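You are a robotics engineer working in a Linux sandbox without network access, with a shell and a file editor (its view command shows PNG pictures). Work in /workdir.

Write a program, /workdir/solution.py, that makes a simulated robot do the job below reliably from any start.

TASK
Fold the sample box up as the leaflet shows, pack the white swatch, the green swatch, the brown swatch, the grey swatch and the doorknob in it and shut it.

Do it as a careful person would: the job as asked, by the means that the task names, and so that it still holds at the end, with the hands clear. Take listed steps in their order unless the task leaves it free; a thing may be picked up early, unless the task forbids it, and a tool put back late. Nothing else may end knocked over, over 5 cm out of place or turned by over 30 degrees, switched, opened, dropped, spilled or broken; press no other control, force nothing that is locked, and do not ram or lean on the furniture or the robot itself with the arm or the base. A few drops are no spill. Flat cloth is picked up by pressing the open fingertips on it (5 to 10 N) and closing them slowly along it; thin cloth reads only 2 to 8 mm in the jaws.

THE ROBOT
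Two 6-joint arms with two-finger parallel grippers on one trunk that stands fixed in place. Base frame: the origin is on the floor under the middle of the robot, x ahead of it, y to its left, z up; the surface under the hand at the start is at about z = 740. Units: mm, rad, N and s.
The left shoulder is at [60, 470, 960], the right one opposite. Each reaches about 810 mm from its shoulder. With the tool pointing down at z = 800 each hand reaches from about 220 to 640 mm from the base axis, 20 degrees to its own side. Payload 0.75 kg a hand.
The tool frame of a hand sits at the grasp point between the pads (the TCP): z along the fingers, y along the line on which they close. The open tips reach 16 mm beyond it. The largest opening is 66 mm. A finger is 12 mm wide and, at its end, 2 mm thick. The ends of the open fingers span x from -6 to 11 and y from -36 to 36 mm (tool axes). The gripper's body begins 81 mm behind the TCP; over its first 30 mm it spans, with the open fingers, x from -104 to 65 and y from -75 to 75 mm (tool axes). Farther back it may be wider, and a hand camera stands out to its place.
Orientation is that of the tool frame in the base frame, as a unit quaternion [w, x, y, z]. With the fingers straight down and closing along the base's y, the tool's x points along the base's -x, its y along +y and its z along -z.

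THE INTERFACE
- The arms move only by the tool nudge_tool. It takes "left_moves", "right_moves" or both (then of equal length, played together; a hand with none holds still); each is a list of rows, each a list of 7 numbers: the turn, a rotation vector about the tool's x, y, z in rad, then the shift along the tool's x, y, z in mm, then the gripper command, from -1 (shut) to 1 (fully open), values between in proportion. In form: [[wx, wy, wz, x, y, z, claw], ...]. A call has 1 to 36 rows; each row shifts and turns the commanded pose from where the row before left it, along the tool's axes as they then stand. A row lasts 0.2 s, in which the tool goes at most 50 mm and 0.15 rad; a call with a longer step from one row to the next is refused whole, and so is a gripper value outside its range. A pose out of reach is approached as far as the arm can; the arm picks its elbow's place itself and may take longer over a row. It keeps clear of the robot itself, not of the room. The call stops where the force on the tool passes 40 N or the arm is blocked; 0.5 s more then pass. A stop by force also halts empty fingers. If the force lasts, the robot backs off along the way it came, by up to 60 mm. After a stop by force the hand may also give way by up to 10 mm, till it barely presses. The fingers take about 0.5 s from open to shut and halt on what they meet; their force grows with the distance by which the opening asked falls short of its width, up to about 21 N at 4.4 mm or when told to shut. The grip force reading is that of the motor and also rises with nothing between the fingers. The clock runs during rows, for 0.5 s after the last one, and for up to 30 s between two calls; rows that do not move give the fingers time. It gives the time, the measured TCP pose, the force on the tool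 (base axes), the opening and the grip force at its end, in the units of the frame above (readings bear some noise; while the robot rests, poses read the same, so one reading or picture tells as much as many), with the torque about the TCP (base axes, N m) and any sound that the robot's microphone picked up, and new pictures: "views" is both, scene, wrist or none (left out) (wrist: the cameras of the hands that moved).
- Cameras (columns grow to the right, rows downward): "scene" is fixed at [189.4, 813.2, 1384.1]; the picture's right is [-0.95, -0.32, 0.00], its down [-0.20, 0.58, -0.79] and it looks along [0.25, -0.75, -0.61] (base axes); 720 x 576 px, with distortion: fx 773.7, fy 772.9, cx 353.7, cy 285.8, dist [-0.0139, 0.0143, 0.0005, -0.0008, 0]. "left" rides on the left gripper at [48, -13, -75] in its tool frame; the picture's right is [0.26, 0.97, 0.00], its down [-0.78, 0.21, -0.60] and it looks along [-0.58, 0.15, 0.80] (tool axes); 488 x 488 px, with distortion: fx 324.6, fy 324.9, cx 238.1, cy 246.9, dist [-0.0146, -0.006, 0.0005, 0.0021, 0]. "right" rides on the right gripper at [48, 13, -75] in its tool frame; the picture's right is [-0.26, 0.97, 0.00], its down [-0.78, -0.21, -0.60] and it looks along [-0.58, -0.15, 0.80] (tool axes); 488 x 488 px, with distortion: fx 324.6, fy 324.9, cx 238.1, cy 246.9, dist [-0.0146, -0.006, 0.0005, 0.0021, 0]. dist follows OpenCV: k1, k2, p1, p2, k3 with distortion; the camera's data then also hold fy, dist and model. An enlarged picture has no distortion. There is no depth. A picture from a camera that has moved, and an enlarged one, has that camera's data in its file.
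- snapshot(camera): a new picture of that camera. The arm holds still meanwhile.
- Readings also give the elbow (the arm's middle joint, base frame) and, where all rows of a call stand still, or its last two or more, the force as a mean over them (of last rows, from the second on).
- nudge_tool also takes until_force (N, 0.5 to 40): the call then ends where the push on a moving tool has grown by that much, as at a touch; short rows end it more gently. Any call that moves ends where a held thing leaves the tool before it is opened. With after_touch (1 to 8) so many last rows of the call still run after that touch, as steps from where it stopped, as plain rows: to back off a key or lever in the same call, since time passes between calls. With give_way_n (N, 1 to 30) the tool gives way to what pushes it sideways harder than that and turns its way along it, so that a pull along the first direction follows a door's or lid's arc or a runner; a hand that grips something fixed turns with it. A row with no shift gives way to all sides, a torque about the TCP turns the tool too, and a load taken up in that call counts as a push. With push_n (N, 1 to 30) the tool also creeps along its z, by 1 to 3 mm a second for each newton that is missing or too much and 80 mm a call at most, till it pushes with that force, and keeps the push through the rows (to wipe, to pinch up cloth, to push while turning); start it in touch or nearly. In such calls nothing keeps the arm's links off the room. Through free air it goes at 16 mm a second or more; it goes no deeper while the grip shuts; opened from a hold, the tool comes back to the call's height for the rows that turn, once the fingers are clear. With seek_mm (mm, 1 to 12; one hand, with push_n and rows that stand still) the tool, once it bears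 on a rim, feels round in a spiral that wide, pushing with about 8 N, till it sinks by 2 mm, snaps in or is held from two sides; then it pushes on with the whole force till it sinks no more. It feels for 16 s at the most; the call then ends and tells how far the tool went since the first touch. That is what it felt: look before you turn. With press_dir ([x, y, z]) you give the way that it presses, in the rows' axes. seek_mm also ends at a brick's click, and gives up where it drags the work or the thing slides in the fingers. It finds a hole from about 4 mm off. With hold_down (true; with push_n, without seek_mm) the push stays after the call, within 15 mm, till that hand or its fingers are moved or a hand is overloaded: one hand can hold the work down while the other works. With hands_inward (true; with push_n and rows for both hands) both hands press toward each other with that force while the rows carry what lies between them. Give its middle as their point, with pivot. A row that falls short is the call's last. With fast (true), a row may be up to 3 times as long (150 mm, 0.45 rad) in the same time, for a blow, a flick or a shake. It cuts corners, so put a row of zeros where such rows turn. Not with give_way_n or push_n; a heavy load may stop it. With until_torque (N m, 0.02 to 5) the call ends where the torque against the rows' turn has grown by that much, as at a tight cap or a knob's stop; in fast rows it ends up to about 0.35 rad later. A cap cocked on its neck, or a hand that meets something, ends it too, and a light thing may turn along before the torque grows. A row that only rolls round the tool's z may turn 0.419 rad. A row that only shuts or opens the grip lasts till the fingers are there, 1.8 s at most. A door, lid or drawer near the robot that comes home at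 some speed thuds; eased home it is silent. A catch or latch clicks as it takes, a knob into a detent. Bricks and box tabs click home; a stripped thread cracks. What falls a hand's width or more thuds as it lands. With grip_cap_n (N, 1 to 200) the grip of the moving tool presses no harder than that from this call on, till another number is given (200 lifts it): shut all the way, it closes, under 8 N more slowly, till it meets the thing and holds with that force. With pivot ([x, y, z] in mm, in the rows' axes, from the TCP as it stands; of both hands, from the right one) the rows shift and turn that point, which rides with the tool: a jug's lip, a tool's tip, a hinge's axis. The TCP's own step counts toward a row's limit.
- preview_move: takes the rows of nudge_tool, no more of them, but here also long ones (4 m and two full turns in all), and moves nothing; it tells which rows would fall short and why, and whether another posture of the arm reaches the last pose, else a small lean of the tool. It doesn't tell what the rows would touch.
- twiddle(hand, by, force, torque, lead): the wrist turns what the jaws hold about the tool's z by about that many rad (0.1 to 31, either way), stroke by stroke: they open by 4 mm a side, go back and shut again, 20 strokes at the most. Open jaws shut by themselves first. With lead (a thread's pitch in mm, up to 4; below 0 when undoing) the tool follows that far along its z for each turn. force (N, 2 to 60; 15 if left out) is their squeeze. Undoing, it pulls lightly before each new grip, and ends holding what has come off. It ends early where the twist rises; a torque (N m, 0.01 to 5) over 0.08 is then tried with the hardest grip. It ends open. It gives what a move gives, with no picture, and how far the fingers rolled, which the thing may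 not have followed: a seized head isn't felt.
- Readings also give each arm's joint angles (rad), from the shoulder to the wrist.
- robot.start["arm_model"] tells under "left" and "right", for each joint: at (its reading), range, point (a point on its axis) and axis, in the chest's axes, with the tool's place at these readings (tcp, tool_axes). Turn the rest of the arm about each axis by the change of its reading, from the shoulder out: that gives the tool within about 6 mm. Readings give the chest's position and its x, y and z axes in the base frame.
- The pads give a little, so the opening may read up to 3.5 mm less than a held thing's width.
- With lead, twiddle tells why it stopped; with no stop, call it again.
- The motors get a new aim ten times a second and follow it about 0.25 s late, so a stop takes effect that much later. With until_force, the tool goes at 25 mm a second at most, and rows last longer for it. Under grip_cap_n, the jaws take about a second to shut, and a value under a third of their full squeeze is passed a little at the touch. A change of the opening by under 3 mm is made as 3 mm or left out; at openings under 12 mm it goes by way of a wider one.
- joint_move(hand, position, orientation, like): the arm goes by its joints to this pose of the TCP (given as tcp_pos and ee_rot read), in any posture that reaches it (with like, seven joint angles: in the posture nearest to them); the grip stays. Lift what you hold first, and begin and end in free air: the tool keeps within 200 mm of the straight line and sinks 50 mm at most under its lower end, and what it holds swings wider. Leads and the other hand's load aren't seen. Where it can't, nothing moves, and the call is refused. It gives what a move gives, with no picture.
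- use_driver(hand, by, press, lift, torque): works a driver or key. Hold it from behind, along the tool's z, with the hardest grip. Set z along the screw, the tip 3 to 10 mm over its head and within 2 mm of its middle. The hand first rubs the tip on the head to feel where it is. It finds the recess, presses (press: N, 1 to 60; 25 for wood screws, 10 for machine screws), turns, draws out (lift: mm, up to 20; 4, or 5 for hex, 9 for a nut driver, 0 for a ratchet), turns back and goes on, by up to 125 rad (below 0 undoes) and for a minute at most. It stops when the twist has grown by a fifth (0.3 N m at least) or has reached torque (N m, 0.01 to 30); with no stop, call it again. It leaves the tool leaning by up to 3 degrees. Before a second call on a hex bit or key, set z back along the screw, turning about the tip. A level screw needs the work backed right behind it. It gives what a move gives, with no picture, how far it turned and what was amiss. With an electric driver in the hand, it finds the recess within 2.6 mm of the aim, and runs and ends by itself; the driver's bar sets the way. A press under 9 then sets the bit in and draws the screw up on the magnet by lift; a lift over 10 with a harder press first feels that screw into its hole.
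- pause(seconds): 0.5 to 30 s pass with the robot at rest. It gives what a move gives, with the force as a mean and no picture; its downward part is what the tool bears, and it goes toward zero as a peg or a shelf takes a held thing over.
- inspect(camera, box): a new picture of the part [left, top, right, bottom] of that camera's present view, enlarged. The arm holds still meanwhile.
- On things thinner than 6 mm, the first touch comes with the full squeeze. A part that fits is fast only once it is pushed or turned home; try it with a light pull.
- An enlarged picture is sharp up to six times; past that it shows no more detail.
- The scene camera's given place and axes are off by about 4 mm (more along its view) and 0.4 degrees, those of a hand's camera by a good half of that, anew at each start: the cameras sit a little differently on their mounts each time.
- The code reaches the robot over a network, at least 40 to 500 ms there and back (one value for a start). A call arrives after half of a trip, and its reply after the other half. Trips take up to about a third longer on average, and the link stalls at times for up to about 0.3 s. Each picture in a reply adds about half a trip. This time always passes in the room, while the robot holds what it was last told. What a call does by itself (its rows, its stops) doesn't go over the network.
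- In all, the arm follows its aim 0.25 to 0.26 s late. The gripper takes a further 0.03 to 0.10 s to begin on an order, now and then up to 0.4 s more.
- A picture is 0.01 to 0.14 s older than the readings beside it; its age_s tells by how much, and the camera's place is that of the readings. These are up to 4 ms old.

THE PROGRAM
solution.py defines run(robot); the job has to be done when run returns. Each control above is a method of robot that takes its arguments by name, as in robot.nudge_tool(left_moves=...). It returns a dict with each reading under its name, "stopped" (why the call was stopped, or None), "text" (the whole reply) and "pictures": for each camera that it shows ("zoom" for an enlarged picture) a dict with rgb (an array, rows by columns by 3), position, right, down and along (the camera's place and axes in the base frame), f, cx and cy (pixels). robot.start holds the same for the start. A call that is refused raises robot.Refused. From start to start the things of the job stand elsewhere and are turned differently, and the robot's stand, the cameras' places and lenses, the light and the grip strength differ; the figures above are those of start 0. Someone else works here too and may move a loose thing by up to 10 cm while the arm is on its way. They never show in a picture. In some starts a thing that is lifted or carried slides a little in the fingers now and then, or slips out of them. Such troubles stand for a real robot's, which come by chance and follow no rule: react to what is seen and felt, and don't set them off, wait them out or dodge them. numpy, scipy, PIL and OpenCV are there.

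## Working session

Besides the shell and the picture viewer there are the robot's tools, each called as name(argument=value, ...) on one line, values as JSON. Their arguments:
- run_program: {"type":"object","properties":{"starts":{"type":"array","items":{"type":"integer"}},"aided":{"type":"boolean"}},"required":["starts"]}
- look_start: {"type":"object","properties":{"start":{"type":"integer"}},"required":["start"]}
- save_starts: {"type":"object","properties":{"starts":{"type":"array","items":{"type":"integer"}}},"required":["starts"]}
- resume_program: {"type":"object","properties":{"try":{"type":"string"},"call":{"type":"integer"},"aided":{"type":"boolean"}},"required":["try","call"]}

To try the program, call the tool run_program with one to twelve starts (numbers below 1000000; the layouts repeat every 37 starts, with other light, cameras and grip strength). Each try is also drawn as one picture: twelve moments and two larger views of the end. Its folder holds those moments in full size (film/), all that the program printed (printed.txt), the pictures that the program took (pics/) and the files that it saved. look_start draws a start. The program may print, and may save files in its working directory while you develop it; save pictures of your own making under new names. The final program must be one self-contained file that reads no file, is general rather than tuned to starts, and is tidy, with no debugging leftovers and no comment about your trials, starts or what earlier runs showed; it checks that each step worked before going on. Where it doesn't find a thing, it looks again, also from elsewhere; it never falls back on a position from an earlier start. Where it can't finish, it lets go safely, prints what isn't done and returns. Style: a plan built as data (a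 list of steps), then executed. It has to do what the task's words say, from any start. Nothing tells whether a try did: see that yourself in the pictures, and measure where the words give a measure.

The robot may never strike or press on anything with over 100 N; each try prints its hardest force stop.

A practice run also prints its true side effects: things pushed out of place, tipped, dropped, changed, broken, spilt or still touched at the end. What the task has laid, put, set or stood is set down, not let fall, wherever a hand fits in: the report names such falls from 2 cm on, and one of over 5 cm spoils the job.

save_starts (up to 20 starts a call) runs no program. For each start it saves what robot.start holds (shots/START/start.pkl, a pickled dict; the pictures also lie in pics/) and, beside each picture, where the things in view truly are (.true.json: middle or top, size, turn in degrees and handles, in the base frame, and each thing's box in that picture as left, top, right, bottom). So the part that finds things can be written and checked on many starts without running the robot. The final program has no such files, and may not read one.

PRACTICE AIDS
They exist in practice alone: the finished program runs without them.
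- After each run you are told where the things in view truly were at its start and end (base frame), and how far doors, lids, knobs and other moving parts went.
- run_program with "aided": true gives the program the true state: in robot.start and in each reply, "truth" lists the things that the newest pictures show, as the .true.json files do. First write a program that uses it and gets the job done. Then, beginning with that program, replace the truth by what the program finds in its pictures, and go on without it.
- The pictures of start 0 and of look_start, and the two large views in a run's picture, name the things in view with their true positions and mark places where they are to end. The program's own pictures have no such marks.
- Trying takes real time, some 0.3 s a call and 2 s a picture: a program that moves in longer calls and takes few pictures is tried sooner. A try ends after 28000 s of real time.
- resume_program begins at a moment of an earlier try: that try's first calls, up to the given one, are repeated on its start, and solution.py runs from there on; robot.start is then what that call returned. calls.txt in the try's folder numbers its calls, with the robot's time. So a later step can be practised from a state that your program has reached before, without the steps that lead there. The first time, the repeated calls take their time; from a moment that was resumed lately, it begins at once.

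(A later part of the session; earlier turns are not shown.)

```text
truly, at the start (base frame, mm): sample box middle [411.0, 44.0, 741.0], turned 169.0 degrees; white swatch middle [437.0, 360.0, 749.0], turned -92.0 degrees; sample box inside top [410.0, 42.0, 743.0], turned 169.0 degrees; green swatch middle [652.0, 267.0, 749.0], turned -168.0 degrees; brown swatch middle [291.0, 433.0, 749.0], turned 131.0 degrees; grey swatch middle [454.0, -484.0, 749.0], turned 45.0 degrees; doorknob middle [420.0, -374.0, 751.0], turned -57.0 degrees; sample box front wall middle [434.0, 159.0, 741.0], turned to -0.0 degrees (shut 90.0, open 0.0); sample box wall top middle [439.0, 187.0, 741.0], turned to -0.0 degrees (shut 90.0, open 0.0); sample box right front ear middle [304.0, 185.0, 741.0], turned to -0.0 degrees (shut 90.0, open 0.0); sample box inner wall middle [445.0, 215.0, 741.0], turned to -0.0 degrees (shut 90.0, open 0.0); sample box right side middle [281.0, 70.0, 741.0], turned to 0.0 degrees (shut 90.0, open 0.0); sample box left front ear middle [563.0, 133.0, 741.0], turned to -0.0 degrees (shut 90.0, open 0.0); sample box right lid wing middle [245.0, -160.0, 741.0], turned to 0.0 degrees (shut 90.0, open 0.0); sample box right back ear middle [258.0, -45.0, 741.0], turned to 0.0 degrees (shut 90.0, open 0.0); sample box left side middle [540.0, 17.0, 741.0], turned to 0.0 degrees (shut 90.0, open 0.0)
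truly, at the end (base frame, mm): sample box inside top [403.0, -13.0, 743.0], turned 179.0 degrees; sample box right back ear middle [324.0, -98.0, 767.0], turned to 89.6 degrees (shut 90.0, open 0.0); sample box back wall middle [402.0, -103.0, 767.0], turned to 90.0 degrees (shut 90.0, open 0.0); sample box right front ear middle [327.0, 78.0, 767.0], turned to 89.6 degrees (shut 90.0, open 0.0); sample box wall top middle [404.0, 78.0, 793.0], turned to 89.6 degrees (shut 90.0, open 0.0); sample box front wall middle [404.0, 81.0, 767.0], turned to 89.4 degrees (shut 90.0, open 0.0); sample box inner wall middle [404.0, 74.0, 768.0], turned to 89.5 degrees (shut 90.0, open 0.0); sample box lid flap middle [404.0, 70.0, 765.0], turned to 88.1 degrees (shut 90.0, open 0.0); sample box right lid wing middle [303.0, -12.0, 769.0], turned to 95.8 degrees (shut 90.0, open 0.0); sample box lid middle [403.0, -16.0, 789.0], turned to 92.2 degrees (shut 90.0, open 0.0); sample box right side middle [296.0, -10.0, 767.0], turned to 89.5 degrees (shut 90.0, open 0.0)
truly, parts that move: sample box front wall turns from 90 (shut) to 0 (open) degrees: -0 at the start, -0.8 to 90.6 on the way, 89.4 at the end; sample box wall top turns from 90 (shut) to 0 (open) degrees: -0 at the start, -0.1 to 108.5 on the way, 89.6 at the end; sample box right front ear turns from 90 (shut) to 0 (open) degrees: -0 at the start, -0.2 to 132.6 on the way, 89.6 at the end; sample box inner wall turns from 90 (shut) to 0 (open) degrees: -0 at the start, -0.2 to 109.3 on the way, 89.5 at the end; sample box right side turns from 90 (shut) to 0 (open) degrees: 0 at the start, 0 to 133 on the way, 89.5 at the end; sample box left front ear turns from 90 (shut) to 0 (open) degrees: -0 at the start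, -0.3 to 132 on the way, 89.6 at the end; sample box right lid wing turns from 90 (shut) to 0 (open) degrees: 0 at the start, 0 to 163.6 on the way, 95.8 at the end; sample box right back ear turns from 90 (shut) to 0 (open) degrees: 0 at the start, -0.3 to 154.4 on the way, 89.6 at the end
The box is folded, packed and shut.

start 177: the program ran to its end; ended at 1627 s after 732 calls; force stops 0; side effects: none; picture: runs/082_start177/film.png
truly, at the start (base frame, mm): sample box middle [411.0, 111.0, 742.0], turned -166.0 degrees; white swatch middle [497.0, 421.0, 749.0], turned -105.0 degrees; sample box inside top [411.0, 110.0, 743.0], turned -166.0 degrees; green swatch middle [329.0, 390.0, 749.0], turned 69.0 degrees; brown swatch middle [656.0, 357.0, 749.0], turned 49.0 degrees; grey swatch middle [562.0, -332.0, 749.0], turned 155.0 degrees; doorknob middle [399.0, -375.0, 751.0], turned 89.0 degrees; sample box right back ear middle [312.0, -34.0, 742.0], turned to 0.0 degrees (shut 90.0, open 0.0); sample box right lid wing middle [350.0, -144.0, 741.0], turned to 0.0 degrees (shut 90.0, open 0.0); sample box back wall middle [440.0, -2.0, 742.0], turned to -0.0 degrees (shut 90.0, open 0.0); sample box lid middle [467.0, -111.0, 741.0], turned to 0.0 degrees (shut 90.0, open 0.0); sample box inner wall middle [368.0, 280.0, 741.0], turned to 0.0 degrees (shut 90.0, open 0.0); sample box wall top middle [375.0, 253.0, 741.0], turned to 0.0 degrees (shut 90.0, open 0.0); sample box right side middle [283.0, 79.0, 742.0], turned to -0.0 degrees (shut 90.0, open 0.0); sample box front wall middle [382.0, 225.0, 741.0], turned to 0.0 degrees (shut 90.0, open 0.0); sample box left front ear middle [510.0, 258.0, 742.0], turned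 to 0.0 degrees (shut 90.0, open 0.0)
truly, at the end (base frame, mm): sample box inside top [399.0, -14.0, 743.0], turned -180.0 degrees; sample box right back ear middle [321.0, -102.0, 767.0], turned to 89.6 degrees (shut 90.0, open 0.0); sample box back wall middle [399.0, -104.0, 767.0], turned to 89.8 degrees (shut 90.0, open 0.0); sample box wall top middle [398.0, 76.0, 793.0], turned to 89.7 degrees (shut 90.0, open 0.0); sample box front wall middle [398.0, 79.0, 767.0], turned to 89.4 degrees (shut 90.0, open 0.0); sample box lid flap middle [398.0, 68.0, 765.0], turned to 87.8 degrees (shut 90.0, open 0.0); sample box right lid wing middle [299.0, -16.0, 769.0], turned to 96.3 degrees (shut 90.0, open 0.0); sample box lid middle [399.0, -18.0, 789.0], turned to 92.4 degrees (shut 90.0, open 0.0); sample box right side middle [292.0, -13.0, 767.0], turned to 89.5 degrees (shut 90.0, open 0.0)
truly, parts that move: sample box right back ear turns from 90 (shut) to 0 (open) degrees: 0 at the start, -1.7 to 154.7 on the way, 89.6 at the end; sample box right lid wing turns from 90 (shut) to 0 (open) degrees: 0 at the start, 0 to 163.4 on the way, 96.3 at the end; sample box back wall turns from 90 (shut) to 0 (open) degrees: -0 at the start, -0.7 to 90.5 on the way, 89.8 at the end; sample box lid turns from 90 (shut) to 0 (open) degrees: 0 at the start, -0.6 to 92.4 on the way, 92.4 at the end; sample box inner wall turns from 90 (shut) to 0 (open) degrees: 0 at the start, -0.2 to 110 on the way, 89.5 at the end; sample box wall top turns from 90 (shut) to 0 (open) degrees: 0 at the start, -0.1 to 98.4 on the way, 89.7 at the end; sample box right side turns from 90 (shut) to 0 (open) degrees: -0 at the start, -0 to 134.5 on the way, 89.5 at the end; sample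 box front wall turns from 90 (shut) to 0 (open) degrees: 0 at the start, -0.1 to 90.6 on the way, 89.4 at the end
The box is folded, packed and shut.

start 178: the program ran to its end; ended at 1719 s after 760 calls; force stops 0; side effects: none; picture: runs/082_start178/film.png
truly, at the start (base frame, mm): sample box middle [448.0, -37.0, 741.0], turned -160.0 degrees; white swatch middle [361.0, 353.0, 749.0], turned 9.0 degrees; sample box inside top [449.0, -39.0, 743.0], turned -160.0 degrees; green swatch middle [527.0, 242.0, 749.0], turned -61.0 degrees; brown swatch middle [646.0, 315.0, 749.0], turned 52.0 degrees; grey swatch middle [436.0, -438.0, 749.0], turned 150.0 degrees; doorknob middle [338.0, -450.0, 751.0], turned -80.0 degrees; sample box right back ear middle [364.0, -192.0, 741.0], turned to 0.0 degrees (shut 90.0, open 0.0); sample box right lid wing middle [413.0, -298.0, 741.0], turned to 0.0 degrees (shut 90.0, open 0.0); sample box inner wall middle [389.0, 127.0, 741.0], turned to -0.0 degrees (shut 90.0, open 0.0); sample box wall top middle [398.0, 100.0, 741.0], turned to -0.0 degrees (shut 90.0, open 0.0); sample box back wall middle [488.0, -147.0, 741.0], turned to -0.0 degrees (shut 90.0, open 0.0); sample box front wall middle [408.0, 73.0, 741.0], turned to -0.0 degrees (shut 90.0, open 0.0); sample box lid middle [526.0, -253.0, 741.0], turned to 0.0 degrees (shut 90.0, open 0.0); sample box right front ear middle [284.0, 28.0, 741.0], turned to -0.0 degrees (shut 90.0, open 0.0); sample box right side middle [324.0, -82.0, 741.0], turned to 0.0 degrees (shut 90.0, open 0.0)
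truly, at the end (base frame, mm): sample box middle [404.0, -11.0, 741.0], turned 178.0 degrees; sample box right back ear middle [323.0, -96.0, 767.0], turned to 90.4 degrees (shut 90.0, open 0.0); sample box back wall middle [401.0, -103.0, 767.0], turned to 87.6 degrees (shut 90.0, open 0.0); sample box wall top middle [407.0, 78.0, 793.0], turned to 90.3 degrees (shut 90.0, open 0.0); sample box front wall middle [407.0, 81.0, 767.0], turned to 89.4 degrees (shut 90.0, open 0.0); sample box lid flap middle [407.0, 70.0, 773.0], turned to 87.7 degrees (shut 90.0, open 0.0); sample box right lid wing middle [304.0, -11.0, 773.0], turned to 94.3 degrees (shut 90.0, open 0.0); sample box lid middle [404.0, -18.0, 793.0], turned to 92.0 degrees (shut 90.0, open 0.0); sample box right side middle [298.0, -7.0, 767.0], turned to 89.3 degrees (shut 90.0, open 0.0)
truly, parts that move: sample box right back ear turns from 90 (shut) to 0 (open) degrees: 0 at the start, -3.3 to 154.7 on the way, 90.4 at the end; sample box right lid wing turns from 90 (shut) to 0 (open) degrees: 0 at the start, 0 to 164.6 on the way, 94.3 at the end; sample box inner wall turns from 90 (shut) to 0 (open) degrees: -0 at the start, -1.3 to 109 on the way, 88.9 at the end; sample box wall top turns from 90 (shut) to 0 (open) degrees: -0 at the start, -0.1 to 113.2 on the way, 90.3 at the end; sample box back wall turns from 90 (shut) to 0 (open) degrees: -0 at the start, -1 to 90.5 on the way, 87.6 at the end; sample box front wall turns from 90 (shut) to 0 (open) degrees: -0 at the start, -1.5 to 90.6 on the way, 89.4 at the end; sample box lid turns from 90 (shut) to 0 (open) degrees: 0 at the start, -1 to 92 on the way, 92 at the end; sample box right front ear turns from 90 (shut) to 0 (open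) degrees: -0 at the start, -3.3 to 131.8 on the way, 89.6 at the end
Trying to pack the green swatch: the green swatch is not where it was.
The box is folded, packed and shut.
```

View /workdir/runs/082_start170/film.png

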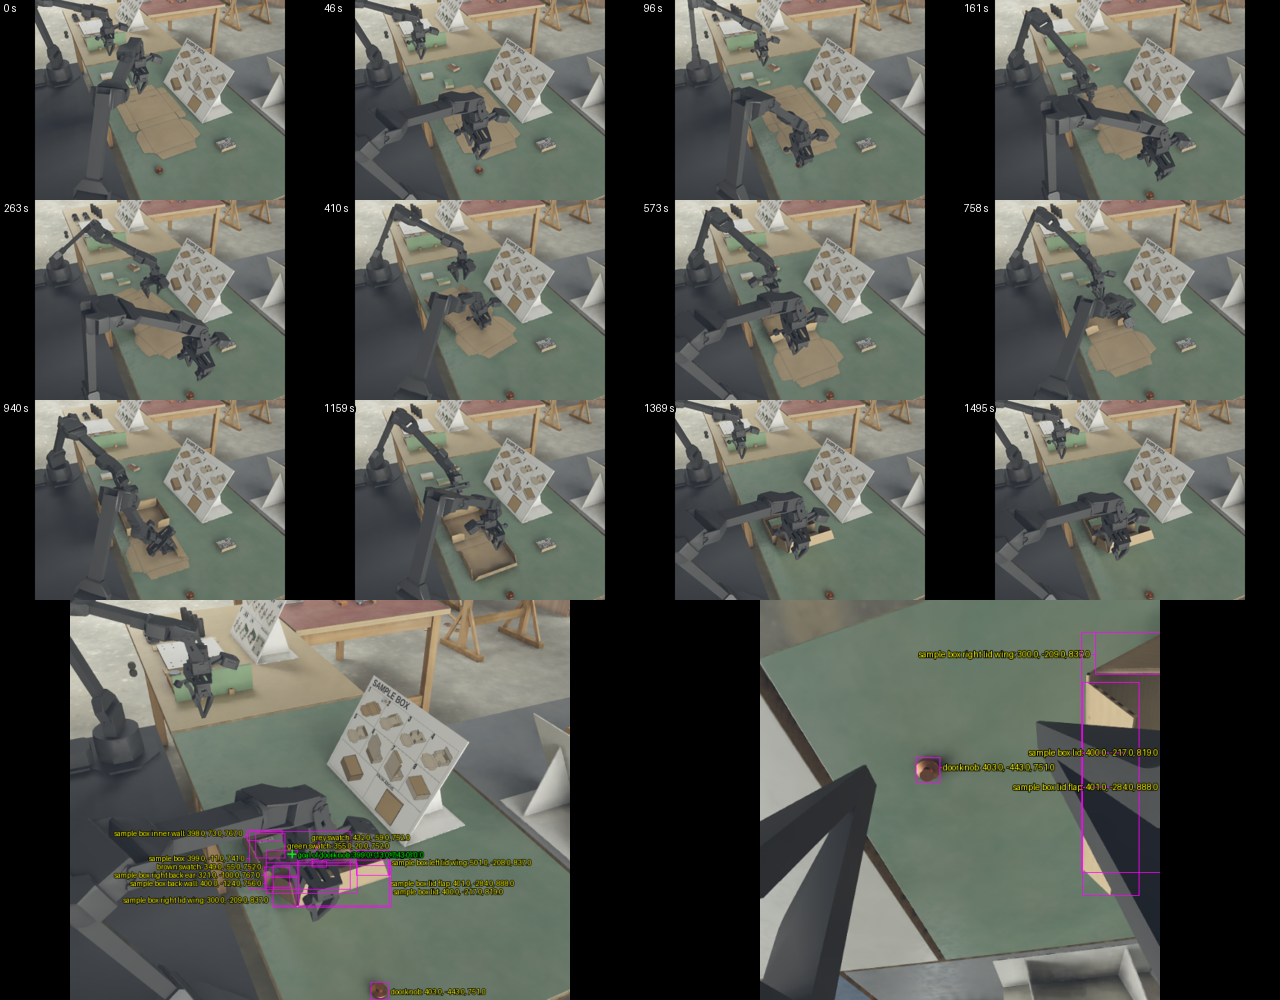

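```bash
cd /workdir && cat harness.py | head -120 && cat dry2.py | head -80 && cat dryall.sh
```

```text
"""dev hooks round sol.py: logging against truth, recording, resume"""
import sol,pickle,copy,time,os,glob,sys,traceback
from sol import *
np.set_printoptions(precision=1,suppress=True,linewidth=200)
TRUE={'right side':'near side','left side':'far side','right front ear':'near front ear','left front ear':'far front ear','right back ear':'near back ear','left back ear':'far back ear','front wall':'front','wall top':'top','inner wall':'inner','back wall':'back','lid':'lid','right lid wing':'near wing','left lid wing':'far wing','lid flap':'tuck'}
SH={'near side':'nS','far side':'fS','near front ear':'nFE','far front ear':'fFE','near back ear':'nBE','far back ear':'fBE','front':'F','top':'T','inner':'I','back':'B','lid':'L','near wing':'nW','far wing':'fW','tuck':'LF'}
class Spy:
    def __init__(s,robot): s.robot,s.start,s.Refused,s.truth,s.fresh,s.calls,s.clock=robot,robot.start,robot.Refused,{},{},0,robot.start['clock']; s.note(robot.start)
    def note(s,r):
        s.fresh={t['name']:t for t in r.get('truth',[])}; s.truth.update(s.fresh); s.last=r; s.clock=r.get('clock',s.clock)
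        if r.get('stopped'): log('   ! stop:',r['stopped'][:110])
        for l in r['text'].split('\n'):
            if l.startswith('heard'): log('   !',l[:90])
    def __getattr__(s,n):
        def call(**k):
            try: r=getattr(s.robot,n)(**k)
            except s.Refused as e: log('   ! refused',e); raise
            s.calls+=1; s.note(r); return r
        return call
    def spot(s):
        b=s.truth.get('sample box'); return None if b is None else np.array([*b['centre'][:2],(b['yaw']%360-180)*DEG])
    def folds(s,fresh=True):
        T=s.fresh if fresh else s.truth; return {n:T['sample box '+k]['now'] for k,n in TRUE.items() if 'sample box '+k in T}
    def brief(s,fresh=True):
        b=s.spot(); return '' if b is None else 'box(%.0f,%.0f,%.0f,t%s) '%(b[0],b[1],b[2]/DEG,s.truth['sample box']['tilt'])+' '.join('%s=%.0f'%(SH[n],a) for n,a in s.folds(fresh).items() if abs(a)>1.5)
    def thing(s,n):
        t=s.truth.get(n); return '' if t is None else '%s(%.0f,%.0f,%.0f y%s t%s)%s'%(n[:5],*t['centre'],t.get('yaw'),t.get('tilt'),'' if n in s.fresh else '?')
LOG=[]; SPY=[None]; REC=[]
def log(*a):
    LOG.append(' '.join(str(x) for x in a))
    with open('log.txt','a') as f: f.write(LOG[-1]+'\n')
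def lean_shot(sh):
    c=copy.copy(sh); c.rgb=cv2.imencode('.png',np.clip(sh.rgb+.5,0,255).astype('u1'))[1]; c.redness=cv2.imencode('.png',np.isnan(sh.redness).astype('u1'))[1]; return c
def fat_shot(c):
    sh=copy.copy(c); rgb,m=(c.rgb,c.redness) if c.rgb.ndim==3 else (cv2.imdecode(c.rgb,1),cv2.imdecode(c.redness,0)>0)
    sh.rgb=rgb.astype('f4'); soft=cv2.GaussianBlur(sh.rgb,(0,0),.8); sh.redness=(soft[...,0]-soft[...,1])/(soft.sum(-1)+20); sh.redness[m]=np.nan; return sh
def relink(B):
    for h,a in B.arms.items(): a.error=B.mean[B.SLOT[h]]
    return B
def record(kind,belief,shot,extra=None):
    os.makedirs('rec',exist_ok=True); spy=SPY[0]
    pickle.dump(dict(kind=kind,belief=belief,shot=lean_shot(shot),truth=dict(spy.truth),fresh=list(spy.fresh),extra=extra,call=spy.calls),open('rec/%03d.pkl'%len(REC),'wb')); REC.append(kind); return len(REC)-1
def where(depth=2):
    f=sys._getframe(depth); out=[]
    while f and len(out)<2:
        if f.f_code.co_filename.endswith('sol.py'): out.append('%s:%d'%(f.f_code.co_name,f.f_lineno))
        f=f.f_back
    return '<'.join(out)
see0,fit0,move0,wait0,choose0,things0,confirm0,init0,carry_out0,cc0=Belief.see,Belief.fit,Rig.move,Rig.wait,Rig.choose,Sighting.things,Sighting.confirm,Sighting.__init__,sol.carry_out,sol.choose_carry; FITS=[]
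def fit(s,*a): FITS.append(fit0(s,*a)); return FITS[-1]
def see(s,shot,guesses=(),search=None):
    spy=SPY[0]
    if spy is None: return see0(s,shot,guesses,search)
    k=record('see',s,shot,(guesses,search)); FITS.clear(); ok=see0(s,shot,guesses,search); f=max(FITS,key=lambda f:f.cover); b=s.box(); t=spy.spot()
    bad=' '.join('%s %.0f/%.0f~%.0f'%(SH[n],b.folds[n],a,s.spread(s.FOLD[n])) for n,a in spy.folds().items() if abs(a-b.folds[n])>2.5)
    if t is None: bad='belief(%s) '%(b.spot*[1,1,1/DEG]).round()+' '.join('%s=%.0f'%(SH[n],a) for n,a in b.folds.items() if abs(a)>2)
    log('    see#%d %s %s n%d w%d%s'%(k,shot.name[0],{True:'ok',False:'NO',None:'none'}[ok],f.matched,f.wrong,' GUESS' if f.guess.any() else ''),'' if t is None else (b.spot-t)*[1,1,1/DEG],bad); return ok
LASTB=['']; FINE=open('/workdir/fine.txt').read().split()
def status(s,hand):
    spy=SPY[0]; a=s.arms[hand]; F=inverse(s.box.frame); tip=place(F@a.tool(),[TIP_CENTRE,0,TIP]); err=tip-place(F@a.goal(),[TIP_CENTRE,0,TIP]); b=spy.brief(); show=b!=LASTB[0]; LASTB[0]=b
    return '%s c%d tip%s e%s w%.1f f%s %s %s'%(hand[0],spy.calls,tip.round(),err.round(),s.width(hand),np.round(s.reply[hand+'_ft_force']),b if show else '',spy.thing(CUR[0]) if CUR[0] in THINGS else '')
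def move(s,hand,*ways,**k):
    if SPY[0] is None: return move0(s,hand,*ways,**k)
    if sys._getframe(1).f_code.co_name in FINE and len(ways)>1:
        for w in ways: move0(s,hand,w,**{**k,'hold':0}); log('     .',status(s,hand),status(s,OTHER[hand]).split(' f[')[0])
        return
    try: move0(s,hand,*ways,**k)
    finally: log('  ',where(),status(s,hand))
def wait(s,t):
    wait0(s,t)
    if SPY[0]: b=SPY[0].brief(); log('   wait',t,'c%d'%SPY[0].calls,'w%.1f %.1f'%(s.width('left'),s.width('right')),b if b!=LASTB[0] else ''); LASTB[0]=b
def choose(s,*a,**k):
    c=choose0(s,*a,**k)
    if SPY[0] and 'choose_carry' not in where(): log('   choice',where(),c.hand[0],tuple(x if isinstance(x,str) else round(float(x)) for x in c.option),'c%.0f'%c.cost)
    return c
def choose_carry(job,name,goals,into):
    r=cc0(job,name,goals,into)
    if SPY[0]: log('   carry',name,r[0],tuple(int(x) for x in r[1]),(np.array(r[2])*[1,1,1/DEG]).round())
    return r
def init(s,belief,shot,in_box=False): init0(s,belief,shot,in_box); s.belief=belief
def told(t):
    tr=SPY[0].truth.get(t.name); d=t.spot[:2] if tr is None else t.spot[:2]-tr['centre'][:2]
    return '%s%s s%.2f d%s%s'%(t.name[:5],'(box)' if t.in_box else '',t.score,d.round(1),'' if tr is None or t.name==KNOB else ' y%.0f'%wrap(t.spot[2]/DEG-tr['yaw'],180))
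def things(s,*a):
    r=things0(s,*a)
    if SPY[0]: log('    things#%d %s'%(record('things',s.belief,s.shot,(s.in_box,a)),s.shot.name[0]),'; '.join(map(told,r.values())))
    return r
def confirm(s,name,spot):
    r=confirm0(s,name,spot)
    if SPY[0]: log('    confirm#%d %s'%(record('confirm',s.belief,s.shot,(s.in_box,name,spot)),s.shot.name[0]),told(r) if r else 'NOT '+name+' %s'%spot[:2].round()+SPY[0].thing(name))
    return r
CUR=['']; STOP=[99]; BASE=[0]; LIMIT=[99]; TROUBLES=[]
def carry_out(job,step):
    spy=SPY[0]; i=[x.title for x in PLAN].index(step.title); CUR[0]=step.arguments[0] if step.arguments else ''
    os.makedirs('state',exist_ok=True); r,rep=job.robot,job.reply; job.robot=None; job.reply={k:v for k,v in rep.items() if k!='pictures'}
    pickle.dump(dict(job=job,i=i,calls=spy.calls,truth=spy.truth),open('state/%02d_%.1f_%.1f.pkl'%(i,spy.clock,rep['left_tcp_pos'][0]),'wb')); job.robot,job.reply=r,rep
    if i>=STOP[0]: raise SystemExit
    log('== %d %s t%.0f c%d'%(i,step.title,spy.clock,spy.calls),spy.brief(False))
    return carry_out0(job,step)
def say(*a):
    e=sys.exc_info()[1]; msg=' '.join(map(str,a)); log('!!!',msg,'<'.join('%s:%d'%(f.name,f.lineno) for f in traceback.extract_tb(e.__traceback__)[::-1] if f.filename.endswith('sol.py')) if e else '', 'c%d'%SPY[0].calls); print(msg[:150])
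    TROUBLES.append(msg)
    if len(TROUBLES)>LIMIT[0]: raise SystemExit
Belief.see,Belief.fit,Rig.move,Rig.wait,Rig.choose,Sighting.things,Sighting.confirm,Sighting.__init__,sol.carry_out,sol.choose_carry,sol.print=see,fit,move,wait,choose,things,confirm,init,carry_out,choose_carry,say
def go(robot,stop=99,limit=99):
    """the whole plan, or from the step whose saved state matches robot.start"""
    spy=SPY[0]=Spy(robot); STOP[0]=stop; LIMIT[0]=limit; t0=time.time(); open('sol_used.py','w').write(open('/workdir/sol.py').read())
    try:
        if spy.clock<1: sol.run(spy)
        else:
            def miss(f): _,t,x=map(float,os.path.basename(f)[:-4].split('_')); return abs(t-spy.clock)/10+abs(x-robot.start['left_tcp_pos'][0])
            f=min(sorted(glob.glob('/workdir/runs/*/state/*.pkl')),key=miss); log('resuming',f,miss(f)); d=pickle.load(open(f,'rb'))
            job=d['job']; relink(job.belief); job.robot=spy; spy.calls=d['calls']; spy.truth={**d['truth'],**spy.truth}
            Job.__init__=lambda s,r:s.__dict__.update(job.__dict__); sol.PLAN=PLAN[d['i']:]; sol.run(spy)
    except SystemExit: pass
    except Exception: log(traceback.format_exc()); print(traceback.format_exc()[-200:])
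    log('== end t%.0f c%d real %.0f'%(spy.clock,spy.calls,time.time()-t0),spy.brief(False),*[spy.thing(n) for n in THINGS])
"""kinematic dry run of the whole plan with a perfect robot"""
import sys,time,traceback
from dbg import *
import sol
class Robot:
    class Refused(Exception): pass
    def __init__(s,st): s.start=st
class Dry(Job):
    def __init__(s,n,verbose):
        st,tr=start(n); super().__init__(Robot(st)); s.v=verbose; s.t=0; s.fake=2; s.worst={}
        b=tr['sample box']; s.belief.mean[Belief.SPOT]=*b['centre'][:2],(b['yaw']%360-180)*DEG; s.belief.gauged=True
        rs=np.random.RandomState(n)
        for a in s.arms.values():
            a.error[:6]=rs.randn(6)*Arm.SPREAD[:6]*.8; a.q=a.target=a.joints(HOME[a.hand])
        s.true={k:Thing(k,np.r_[tr[k]['centre'][:2],tr[k]['yaw']*DEG] if k in tr else np.array([330,-400,0.]),1,False) for k in THINGS}
        y=b['centre'][1]; s.bare=(TABLE_SPOTS[:,1]<y+600)&(TABLE_SPOTS[:,1]>y-705)&(TABLE_SPOTS[:,0]>b['centre'][0]-200)
    def width(s,h):
        w=s.arms[h].width
        if sys._getframe(1).f_code.co_name=='stroke': return (w+4 if w<35 else w+12) if 0<w<58 else max(w,s.fake)
        return w if w>0 else s.fake
    def wait(s,t): s.t+=t
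    def move(s,hand,*ways,step=30,hold=1,free=False,grip=200):
        a=s.arms[hand]; plan=a.schedule([as_way(w) for w in ways],step); s.t+=.2*(len(plan)+hold)+.8; ob=s.body(OTHER[hand])
        for q,w,f in plan[::2]+plan[-1:]:
            B=body(a,a.tool(q),q,max(w,0))
            for k,g in (('room',room(B,700)),('arm',gap(B,ob)),('thing',gap(B,s.others(s.cur)))): s.worst[k]=min(s.worst.get(k,99),g)
        a.q=a.target=plan[-1][0]; a.width,a.force=plan[-1][1:]
    def shot(s,n): return None
    def look(s,h): return True
    def find_box(s): [s.park(h) for h in HANDS]
    def locate(s,*n): s.things.update({k:s.true[k] for k in n if k not in s.things})
    def notice(s,sh): pass
    def confirm(s,hand,name,spot,in_box): s.true[name]=s.things[name]=Thing(name,np.array(spot),1,in_box)
    def choose(s,*a,**k):
        c=super().choose(*a,**k)
        if s.v and s.cur is None: s.notes.append('%s%s c%.0f'%(c.hand[0],tuple(x if isinstance(x,str) else round(float(x)) for x in c.option),c.cost))
        return c
cc=sol.choose_carry
def choose_carry(job,name,goals,into):
    r=cc(job,name,goals,into); job.notes.append('%s %s -> %s'%(r[0][0],tuple(int(x) for x in r[1]),(np.array(r[2])*[1,1,1/DEG]).round())); return r
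sol.choose_carry=choose_carry
def dry(n,verbose,upto=99):
    j=Dry(n,verbose); t0=time.time()
    for st in PLAN[1:upto]:
        j.worst={}; j.notes=[]; j.cur=None; j.fake=8; t=j.t; c0=time.time()
        try:
            if st.done and st.done(j,*st.arguments): continue
            if st.action is lock_front: j.clicks=2
            if st.station: bring_box(j,st.station)
            if st.action in (make_way,pack): j.cur=st.arguments[0]; j.fake=30 if j.cur==KNOB else 49
            st.action(j,*st.arguments)
        except Trouble as e:
            print(n,'FAIL',st.title,e,[f.name for f in traceback.extract_tb(e.__traceback__)][1:],j.notes); 
            if st.action not in (make_way,pack): return
        w=j.worst; bad=w and (w['room']<-9 or w['arm']<5 or w['thing']<0)
        if (verbose and j.t>t) or bad: print(n,st.title[:28],'%.0fs cpu%.1f'%(j.t-t,time.time()-c0),{k:round(v) for k,v in w.items() if v<20},'; '.join(j.notes))
    print(n,'total %.0f s, cpu %.0f'%(j.t,time.time()-t0))
if __name__=='__main__':
    v=sys.argv[1]=='v'
    for n in sys.argv[3:]: dry(int(n),v,int(sys.argv[2]))
export OMP_NUM_THREADS=1 OPENBLAS_NUM_THREADS=1
python3 dry2.py ${1:-q} ${2:-99} $(seq 0 18) > /tmp/dryA.txt 2>&1 &
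python3 dry2.py ${1:-q} ${2:-99} $(seq 19 36) > /tmp/dryB.txt 2>&1; wait; cat /tmp/dryA.txt /tmp/dryB.txt
```

```bash
cd /workdir && grep -h '!!!' runs/07[4-9]_*/log.txt runs/08*/log.txt | sed 's/ c[0-9]*$//; s/:[0-9]*//g' | cut -c1-130 | grep -i 'pack\|out of the way' | sort | uniq -c | sort -rn | head -40; echo; grep -l 'slipped out' runs/07[4-9]_*/log.txt runs/08*/log.txt runs/0[78]*/printed.txt
```

```text
     36 !!! The box is folded, packed and shut. 
     13 !!! Trying to pack the brown swatch the brown swatch is not where it was. confirm<carry<pack<carry_out
     11 !!! Trying to pack the brown swatch the brown swatch is nowhere to be seen. locate<pack<carry_out
      4 !!! Trying to pack the grey swatch the box is not to be seen as it should be. find_box<carry_out
      4 !!! Not done pack the brown swatch; pack the grey swatch; pack the doorknob; shut the lid 
      2 !!! Trying to see that the white swatch is out of the way the white swatch is not where it was. confirm<carry<set_aside<make_way<c
      2 !!! Trying to see that the green swatch is out of the way the green swatch is not where it was. confirm<carry<set_aside<make_way<c
      2 !!! Trying to see that the doorknob is out of the way the doorknob is not where it was. confirm<carry<set_aside<make_way<carry_out
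      2 !!! Trying to pack the green swatch the green swatch is not where it was. confirm<carry<pack<carry_out
      2 !!! Trying to pack the brown swatch the left arm cannot follow its path. schedule<move<carry<pack<carry_out
      1 !!! Trying to see that the white swatch is out of the way something slipped out of the left hand. move<carry<set_aside<make_way<ca
      1 !!! Trying to see that the grey swatch is out of the way something slipped out of the right hand. move<steer<travel<carry<set_asid
      1 !!! Trying to see that the grey swatch is out of the way something slipped out of the right hand. move<carry<set_aside<make_way<ca
      1 !!! Trying to pack the white swatch something slipped out of the left hand. move<travel<carry<pack<carry_out
      1 !!! Trying to pack the white swatch something slipped out of the left hand. move<steer<travel<carry<pack<carry_out
      1 !!! Trying to pack the white swatch something slipped out of the left hand. move<carry<pack<carry_out
      1 !!! Trying to pack the grey swatch the box is not where it was. check<pack<carry_out
      1 !!! Trying to pack the doorknob the doorknob is not in the hand. still_held<carry<pack<carry_out
      1 !!! Trying to pack the doorknob something slipped out of the right hand. move<carry<pack<carry_out

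runs/074_start117/log.txt
runs/076_start125/log.txt
runs/076_start132/log.txt
runs/078_start138/log.txt
runs/080_start150/log.txt
runs/081_start164/log.txt
runs/074_start117/printed.txt
runs/076_start125/printed.txt
runs/076_start132/printed.txt
runs/078_start138/printed.txt
runs/079_start144/printed.txt
runs/079_start150/printed.txt
runs/079_start155/printed.txt
runs/080_start150/printed.txt
runs/081_start164/printed.txt
```

```bash
cd /workdir && for f in runs/07[68]_*/log.txt runs/081_*/log.txt; do echo -n "$f "; tail -1 $f | grep -o 'white.*' | sed 's/ t[0-9.]*)?*/)/g'; done | cut -c1-200; cat runs/082_start170/calls.txt | tail -130 | cut -c1-110 | head -5
```

```text
runs/076_start115/log.txt white(313,397,749 y1.0) green(418,411,749 y0.0) brown(536,405,749 y-44.0) grey (396,-466,749 y1.0) doork(586,-402,751 y-33.0)
runs/076_start121/log.txt white(440,20,752 y-180.0) green(351,21,752 y0.0) brown(344,-51,752 y-90.0) grey (448,-52,752 y-91.0) doork(396,-53,754 y-69.0)
runs/076_start124/log.txt white(345,297,752 y-177.0) green(247,288,752 y3.0) brown(236,224,752 y-87.0) grey (454,-48,749 y91.0) doork(362,-459,751 y82.0)
runs/076_start125/log.txt white(449,13,752 y180.0) green(355,15,752 y0.0) brown(349,-56,752 y-91.0) grey (454,-54,752 y89.0) doork(403,-62,754 y-169.0)
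runs/076_start126/log.txt white(446,17,752 y-179.0) green(353,19,752 y0.0) brown(344,-56,752 y89.0) grey (448,-56,752 y-91.0) doork(394,-56,754 y119.0)
runs/076_start127/log.txt white(452,17,752 y-179.0) green(363,18,752 y0.0) brown(353,-57,752 y-89.0) grey (458,-53,752 y-90.0) doork(405,-57,754 y-50.0)
runs/076_start128/log.txt white(445,18,752 y1.0) green(356,16,752 y1.0) brown(349,-56,752 y91.0) grey (449,-51,752 y91.0) doork(398,-54,754 y-80.0)
runs/076_start129/log.txt white(451,23,752 y-180.0) green(359,21,752 y180.0) brown(356,-51,752 y90.0) grey (459,-49,752 y90.0) doork(405,-53,754 y79.0)
runs/076_start130/log.txt white(447,17,752 y0.0) green(359,18,752 y0.0) brown(352,-53,752 y90.0) grey (456,-47,752 y89.0) doork(403,-55,754 y36.0)
runs/076_start131/log.txt white(452,13,752 y2.0) green(361,12,752 y-175.0) brown(353,-58,752 y-90.0) grey (460,-58,752 y91.0) doork(404,-59,754 y-82.0)
runs/076_start132/log.txt white(447,18,752 y-180.0) green(357,18,752 y0.0) brown(351,-54,752 y90.0) grey (455,-50,752 y-90.0) doork(402,-56,754 y31.0)
runs/076_start133/log.txt white(452,14,752 y2.0) green(360,16,752 y-180.0) brown(352,-59,752 y-91.0) grey (457,-56,752 y-90.0) doork(407,-62,754 y158.0)
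runs/078_start115/log.txt white(441,15,752 y-179.0) green(352,16,752 y1.0) brown(343,-55,752 y90.0) grey (448,-52,752 y90.0) doork(395,-59,754 y-33.0)
runs/078_start124/log.txt white(452,20,752 y-179.0) green(361,23,752 y0.0) brown(355,-56,752 y-91.0) grey (456,-52,752 y91.0) doork(403,-51,754 y82.0)
runs/078_start134/log.txt white(451,20,752 y-179.0) green(358,18,752 y0.0) brown(352,-55,752 y-90.0) grey (454,-55,752 y-90.0) doork(403,-55,754 y-99.0)
runs/078_start135/log.txt white(452,19,752 y179.0) green(359,18,752 y-1.0) brown(351,-53,752 y88.0) grey (455,-49,752 y88.0) doork(405,-56,754 y141.0)
runs/078_start136/log.txt white(451,17,752 y0.0) green(361,14,752 y1.0) brown(353,-53,752 y-90.0) grey (455,-54,752 y-89.0) doork(401,-57,754 y-27.0)
runs/078_start137/log.txt white(451,15,752 y-179.0) green(360,17,752 y0.0) brown(352,-61,752 y-92.0) grey (459,-53,752 y-91.0) doork(405,-57,754 y172.0)
runs/078_start138/log.txt white(449,21,752 y2.0) green(355,18,752 y179.0) brown(351,-53,752 y90.0) grey (456,-47,752 y90.0) doork(399,-55,754 y6.0)
runs/078_start139/log.txt white(451,20,752 y-180.0) green(358,14,752 y180.0) brown(354,-55,752 y-90.0) grey (457,-50,752 y90.0) doork(404,-56,754 y-78.0)
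runs/078_start140/log.txt white(450,22,752 y-179.0) green(355,21,752 y1.0) brown(348,-52,752 y-90.0) grey (454,-52,752 y91.0) doork(401,-54,754 y89.0)
runs/078_start141/log.txt white(451,18,752 y2.0) green(354,18,752 y-180.0) brown(352,-57,752 y-85.0) grey (456,-51,752 y89.0) doork(407,-58,754 y-80.0)
runs/078_start142/log.txt white(476,490,749 y22.0) green(364,401,749 y0.0) brown(636,372,749 y-41.0) grey (668,-317,749 y16.0) doork(406,-446,751 y16.0)
runs/078_start143/log.txt white(447,15,752 y-1.0) green(354,16,752 y180.0) brown(348,-54,752 y-90.0) grey (451,-55,752 y89.0) doork(398,-60,754 y46.0)
runs/081_start155/log.txt white(450,18,752 y0.0) green(359,19,752 y180.0) brown(352,-49,752 y-90.0) grey (456,-51,752 y-90.0) doork(405,-57,754 y-95.0)
runs/081_start156/log.txt white(452,20,752 y4.0) green(359,20,752 y-179.0) brown(351,-55,752 y-90.0) grey (457,-50,752 y-89.0) doork(404,-56,754 y-85.0)
runs/081_start157/log.txt white(446,18,752 y0.0) green(355,19,752 y0.0) brown(287,505,749 y89.0) grey (419,-462,749 y0.0) doork(524,-417,751 y68.0)
runs/081_start158/log.txt white(439,24,752 y-179.0) green(347,24,752 y0.0) brown(342,-56,752 y-91.0) grey (445,-50,752 y-90.0) doork(395,-53,754 y-86.0)
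runs/081_start159/log.txt white(454,15,752 y1.0) green(363,17,752 y180.0) brown(357,-55,752 y89.0) grey (459,-57,752 y89.0) doork(406,-59,754 y-179.0)
runs/081_start160/log.txt white(456,15,752 y179.0) green(363,19,752 y178.0) brown(354,-55,752 y-94.0) grey (459,-54,752 y-93.0) doork(408,-58,754 y-82.0)
runs/081_start161/log.txt white(446,24,752 y-179.0) green(355,25,752 y2.0) brown(352,-48,752 y-85.0) grey (451,-49,752 y91.0) doork(400,-51,754 y82.0)
runs/081_start162/log.txt white(450,11,752 y179.0) green(358,12,752 y-1.0) brown(350,-62,752 y-91.0) grey (455,-59,752 y88.0) doork(403,-64,754 y-167.0)
runs/081_start163/log.txt white(448,16,752 y180.0) green(353,18,752 y0.0) brown(346,-54,752 y89.0) grey (451,-54,752 y-91.0) doork(396,-58,754 y121.0)
runs/081_start164/log.txt white(451,16,752 y180.0) green(358,18,752 y0.0) brown(354,-57,752 y89.0) grey (457,-53,752 y-90.0) doork(407,-59,754 y-49.0)
runs/081_start165/log.txt white(445,15,752 y-1.0) green(353,20,752 y-1.0) brown(344,-53,752 y89.0) grey (447,-52,752 y89.0) doork(396,-57,754 y-82.0)
runs/081_start166/log.txt white(449,21,752 y-180.0) green(359,21,752 y-179.0) brown(352,-50,752 y90.0) grey (459,-50,752 y-89.0) doork(404,-54,754 y60.0)
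627 1295.8 s snapshot
628 1297.5 s nudge_tool
629 1297.6 s snapshot
630 1299.1 s nudge_tool
631 1300.7 s nudge_tool
```

```bash
cd /workdir && for f in runs/074_start117 runs/076_start125 runs/076_start132 runs/078_start138 runs/080_start150 runs/081_start164 runs/07[4-8]_*; do grep -B3 -A1 '!!!.*\(slipped\|not in the hand\)' $f/log.txt | grep -v '^--' | sed 's/ box(.*LF=[0-9]*//; s/ e\[[^]]*\]//; s/ f\[[^]]*\]//' | cut -c1-170; [ -n "$(grep -l 'slipped out\|not in the hand' $f/log.txt)" ] && echo "^^ $f"; done | awk '!s[$0]++' | head -70
```

```text
   travel:1086<park:1090 r c619 tip[-108. -359.  224.] w65.6 white(466,401,787 y89.0 t1)
   ! stop: stopped in row 4 (left hand): the held thing left the tool; the commanded pose is now the measured one
   travel:1086<carry:2053 l c621 tip[ 80. 370. 108.] w0.0 white(463,398,749 y90.0 t0)
!!! Trying to pack the white swatch: something slipped out of the left hand. move:989<travel:1086<carry:2053<pack:2136<carry_out:2216 c621
   travel:1086<park:1090 l c622 tip[-119.  390.  223.] w0.0 white(463,398,749 y90.0 t0)
^^ runs/074_start117
   carry:2119<set_aside:2180 l c76 tip[-156.  250.    3.] w49.0  white(328,299,750 y150.0 t1)
   carry:2126<set_aside:2180 l c78 tip[-152.  246.   40.] w0.0  white(331,296,749 y151.0 t0)
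!!! Trying to see that the white swatch is out of the way: something slipped out of the left hand. move:1006<carry:2126<set_aside:2180<make_way:2186<carry_out:2303 c78
   let_go:1232<carry_out:2308 l c79 tip[-151.  246.   40.] w0.0  white(331,296,749 y151.0 t0)
   carry:2119<pack:2212 r c758 tip[   5. -432.    3.] w29.9  doork(398,-450,753 y-167.0 t0)
   ! stop: stopped in row 4 (right hand): the held thing left the tool; the commanded pose is now the measured one
   carry:2126<pack:2212 r c760 tip[  10. -432.   40.] w0.0  doork(401,-440,751 y-169.0 t0)
!!! Trying to pack the doorknob: something slipped out of the right hand. move:1006<carry:2126<pack:2212<carry_out:2303 c760
   let_go:1232<carry_out:2308 r c761 tip[  11. -431.   41.] w0.0  doork(401,-440,751 y-169.0 t0)
^^ runs/076_start125
   carry:2119<pack:2212 l c638 tip[-123.  405.    4.] w49.0  white(277,393,749 y-15.0 t0)
   carry:2126<pack:2212 l c640 tip[-122.  407.   40.] w0.0  white(282,393,749 y-14.0 t0)
!!! Trying to pack the white swatch: something slipped out of the left hand. move:1006<carry:2126<pack:2212<carry_out:2303 c640
   let_go:1232<carry_out:2308 l c641 tip[-120.  407.   39.] w0.0  white(282,393,749 y-14.0 t0)
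^^ runs/076_start132
   carry:2160<set_aside:2214 r c63 tip[ 214. -331.   39.] w49.1  grey (359,-369,785 y168.0 t0)
   ! stop: stopped in row 25 (right hand): the held thing left the tool; the commanded pose is now the measured one
   steer:1108<travel:1114 r c65 tip[ 309. -332.   40.] w0.0  grey (429,-420,749 y45.0 t0)
!!! Trying to see that the grey swatch is out of the way: something slipped out of the right hand. move:1006<steer:1108<travel:1114<carry:2162<set_aside:2214<make_way:222
   let_go:1245<carry_out:2343 r c66 tip[ 312. -328.   42.] w0.0  grey (429,-420,749 y45.0 t0)
^^ runs/078_start138
   carry:2176<set_aside:2237 r c67 tip[-141. -515.    5.] w48.8  grey (330,-444,749 y-168.0 t0)
   carry:2183<set_aside:2237 r c69 tip[-143. -512.   39.] w0.0  grey (330,-439,749 y-172.0 t0)
!!! Trying to see that the grey swatch is out of the way: something slipped out of the right hand. move:1010<carry:2183<set_aside:2237<make_way:2243<carry_out:2361 c69
   let_go:1249<carry_out:2366 r c70 tip[-143. -512.   39.] w0.0  grey (330,-439,749 y-172.0 t0)
^^ runs/080_start150
   carry:2187<pack:2273 l c600 tip[-16. 415.  39.] w48.9  white(394,402,783 y1.0 t0)
   ! stop: stopped in row 5 (left hand): the held thing left the tool; the commanded pose is now the measured one
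   steer:1112<travel:1118 l c602 tip[  1. 396. 106.] w0.0 white(389,408,749 y13.0 t0)
!!! Trying to pack the white swatch: something slipped out of the left hand. move:1010<steer:1112<travel:1118<carry:2189<pack:2273<carry_out:2365 c602
   steer:1112<travel:1118 l c603 tip[-117.  390.  223.] w0.0 white(389,408,749 y13.0 t0)
^^ runs/081_start164
    confirm#141 r doork s0.25 d[1.2 1.5]
   carry:2152<pack:2246 r c737 tip[ 155. -372.    3.] w65.7  doork(622,-342,751 y-178.0 t0)
   carry:2153<pack:2246 r c738 tip[ 157. -371.    4.] w0.0  doork(622,-342,751 y-178.0 t0)
!!! Trying to pack the doorknob: the doorknob is not in the hand. still_held:2144<carry:2154<pack:2246<carry_out:2338 c738
   let_go:1245<carry_out:2343 r c739 tip[ 158. -371.    4.] w0.0  doork(622,-342,751 y-178.0 t0)
^^ runs/078_start135
```

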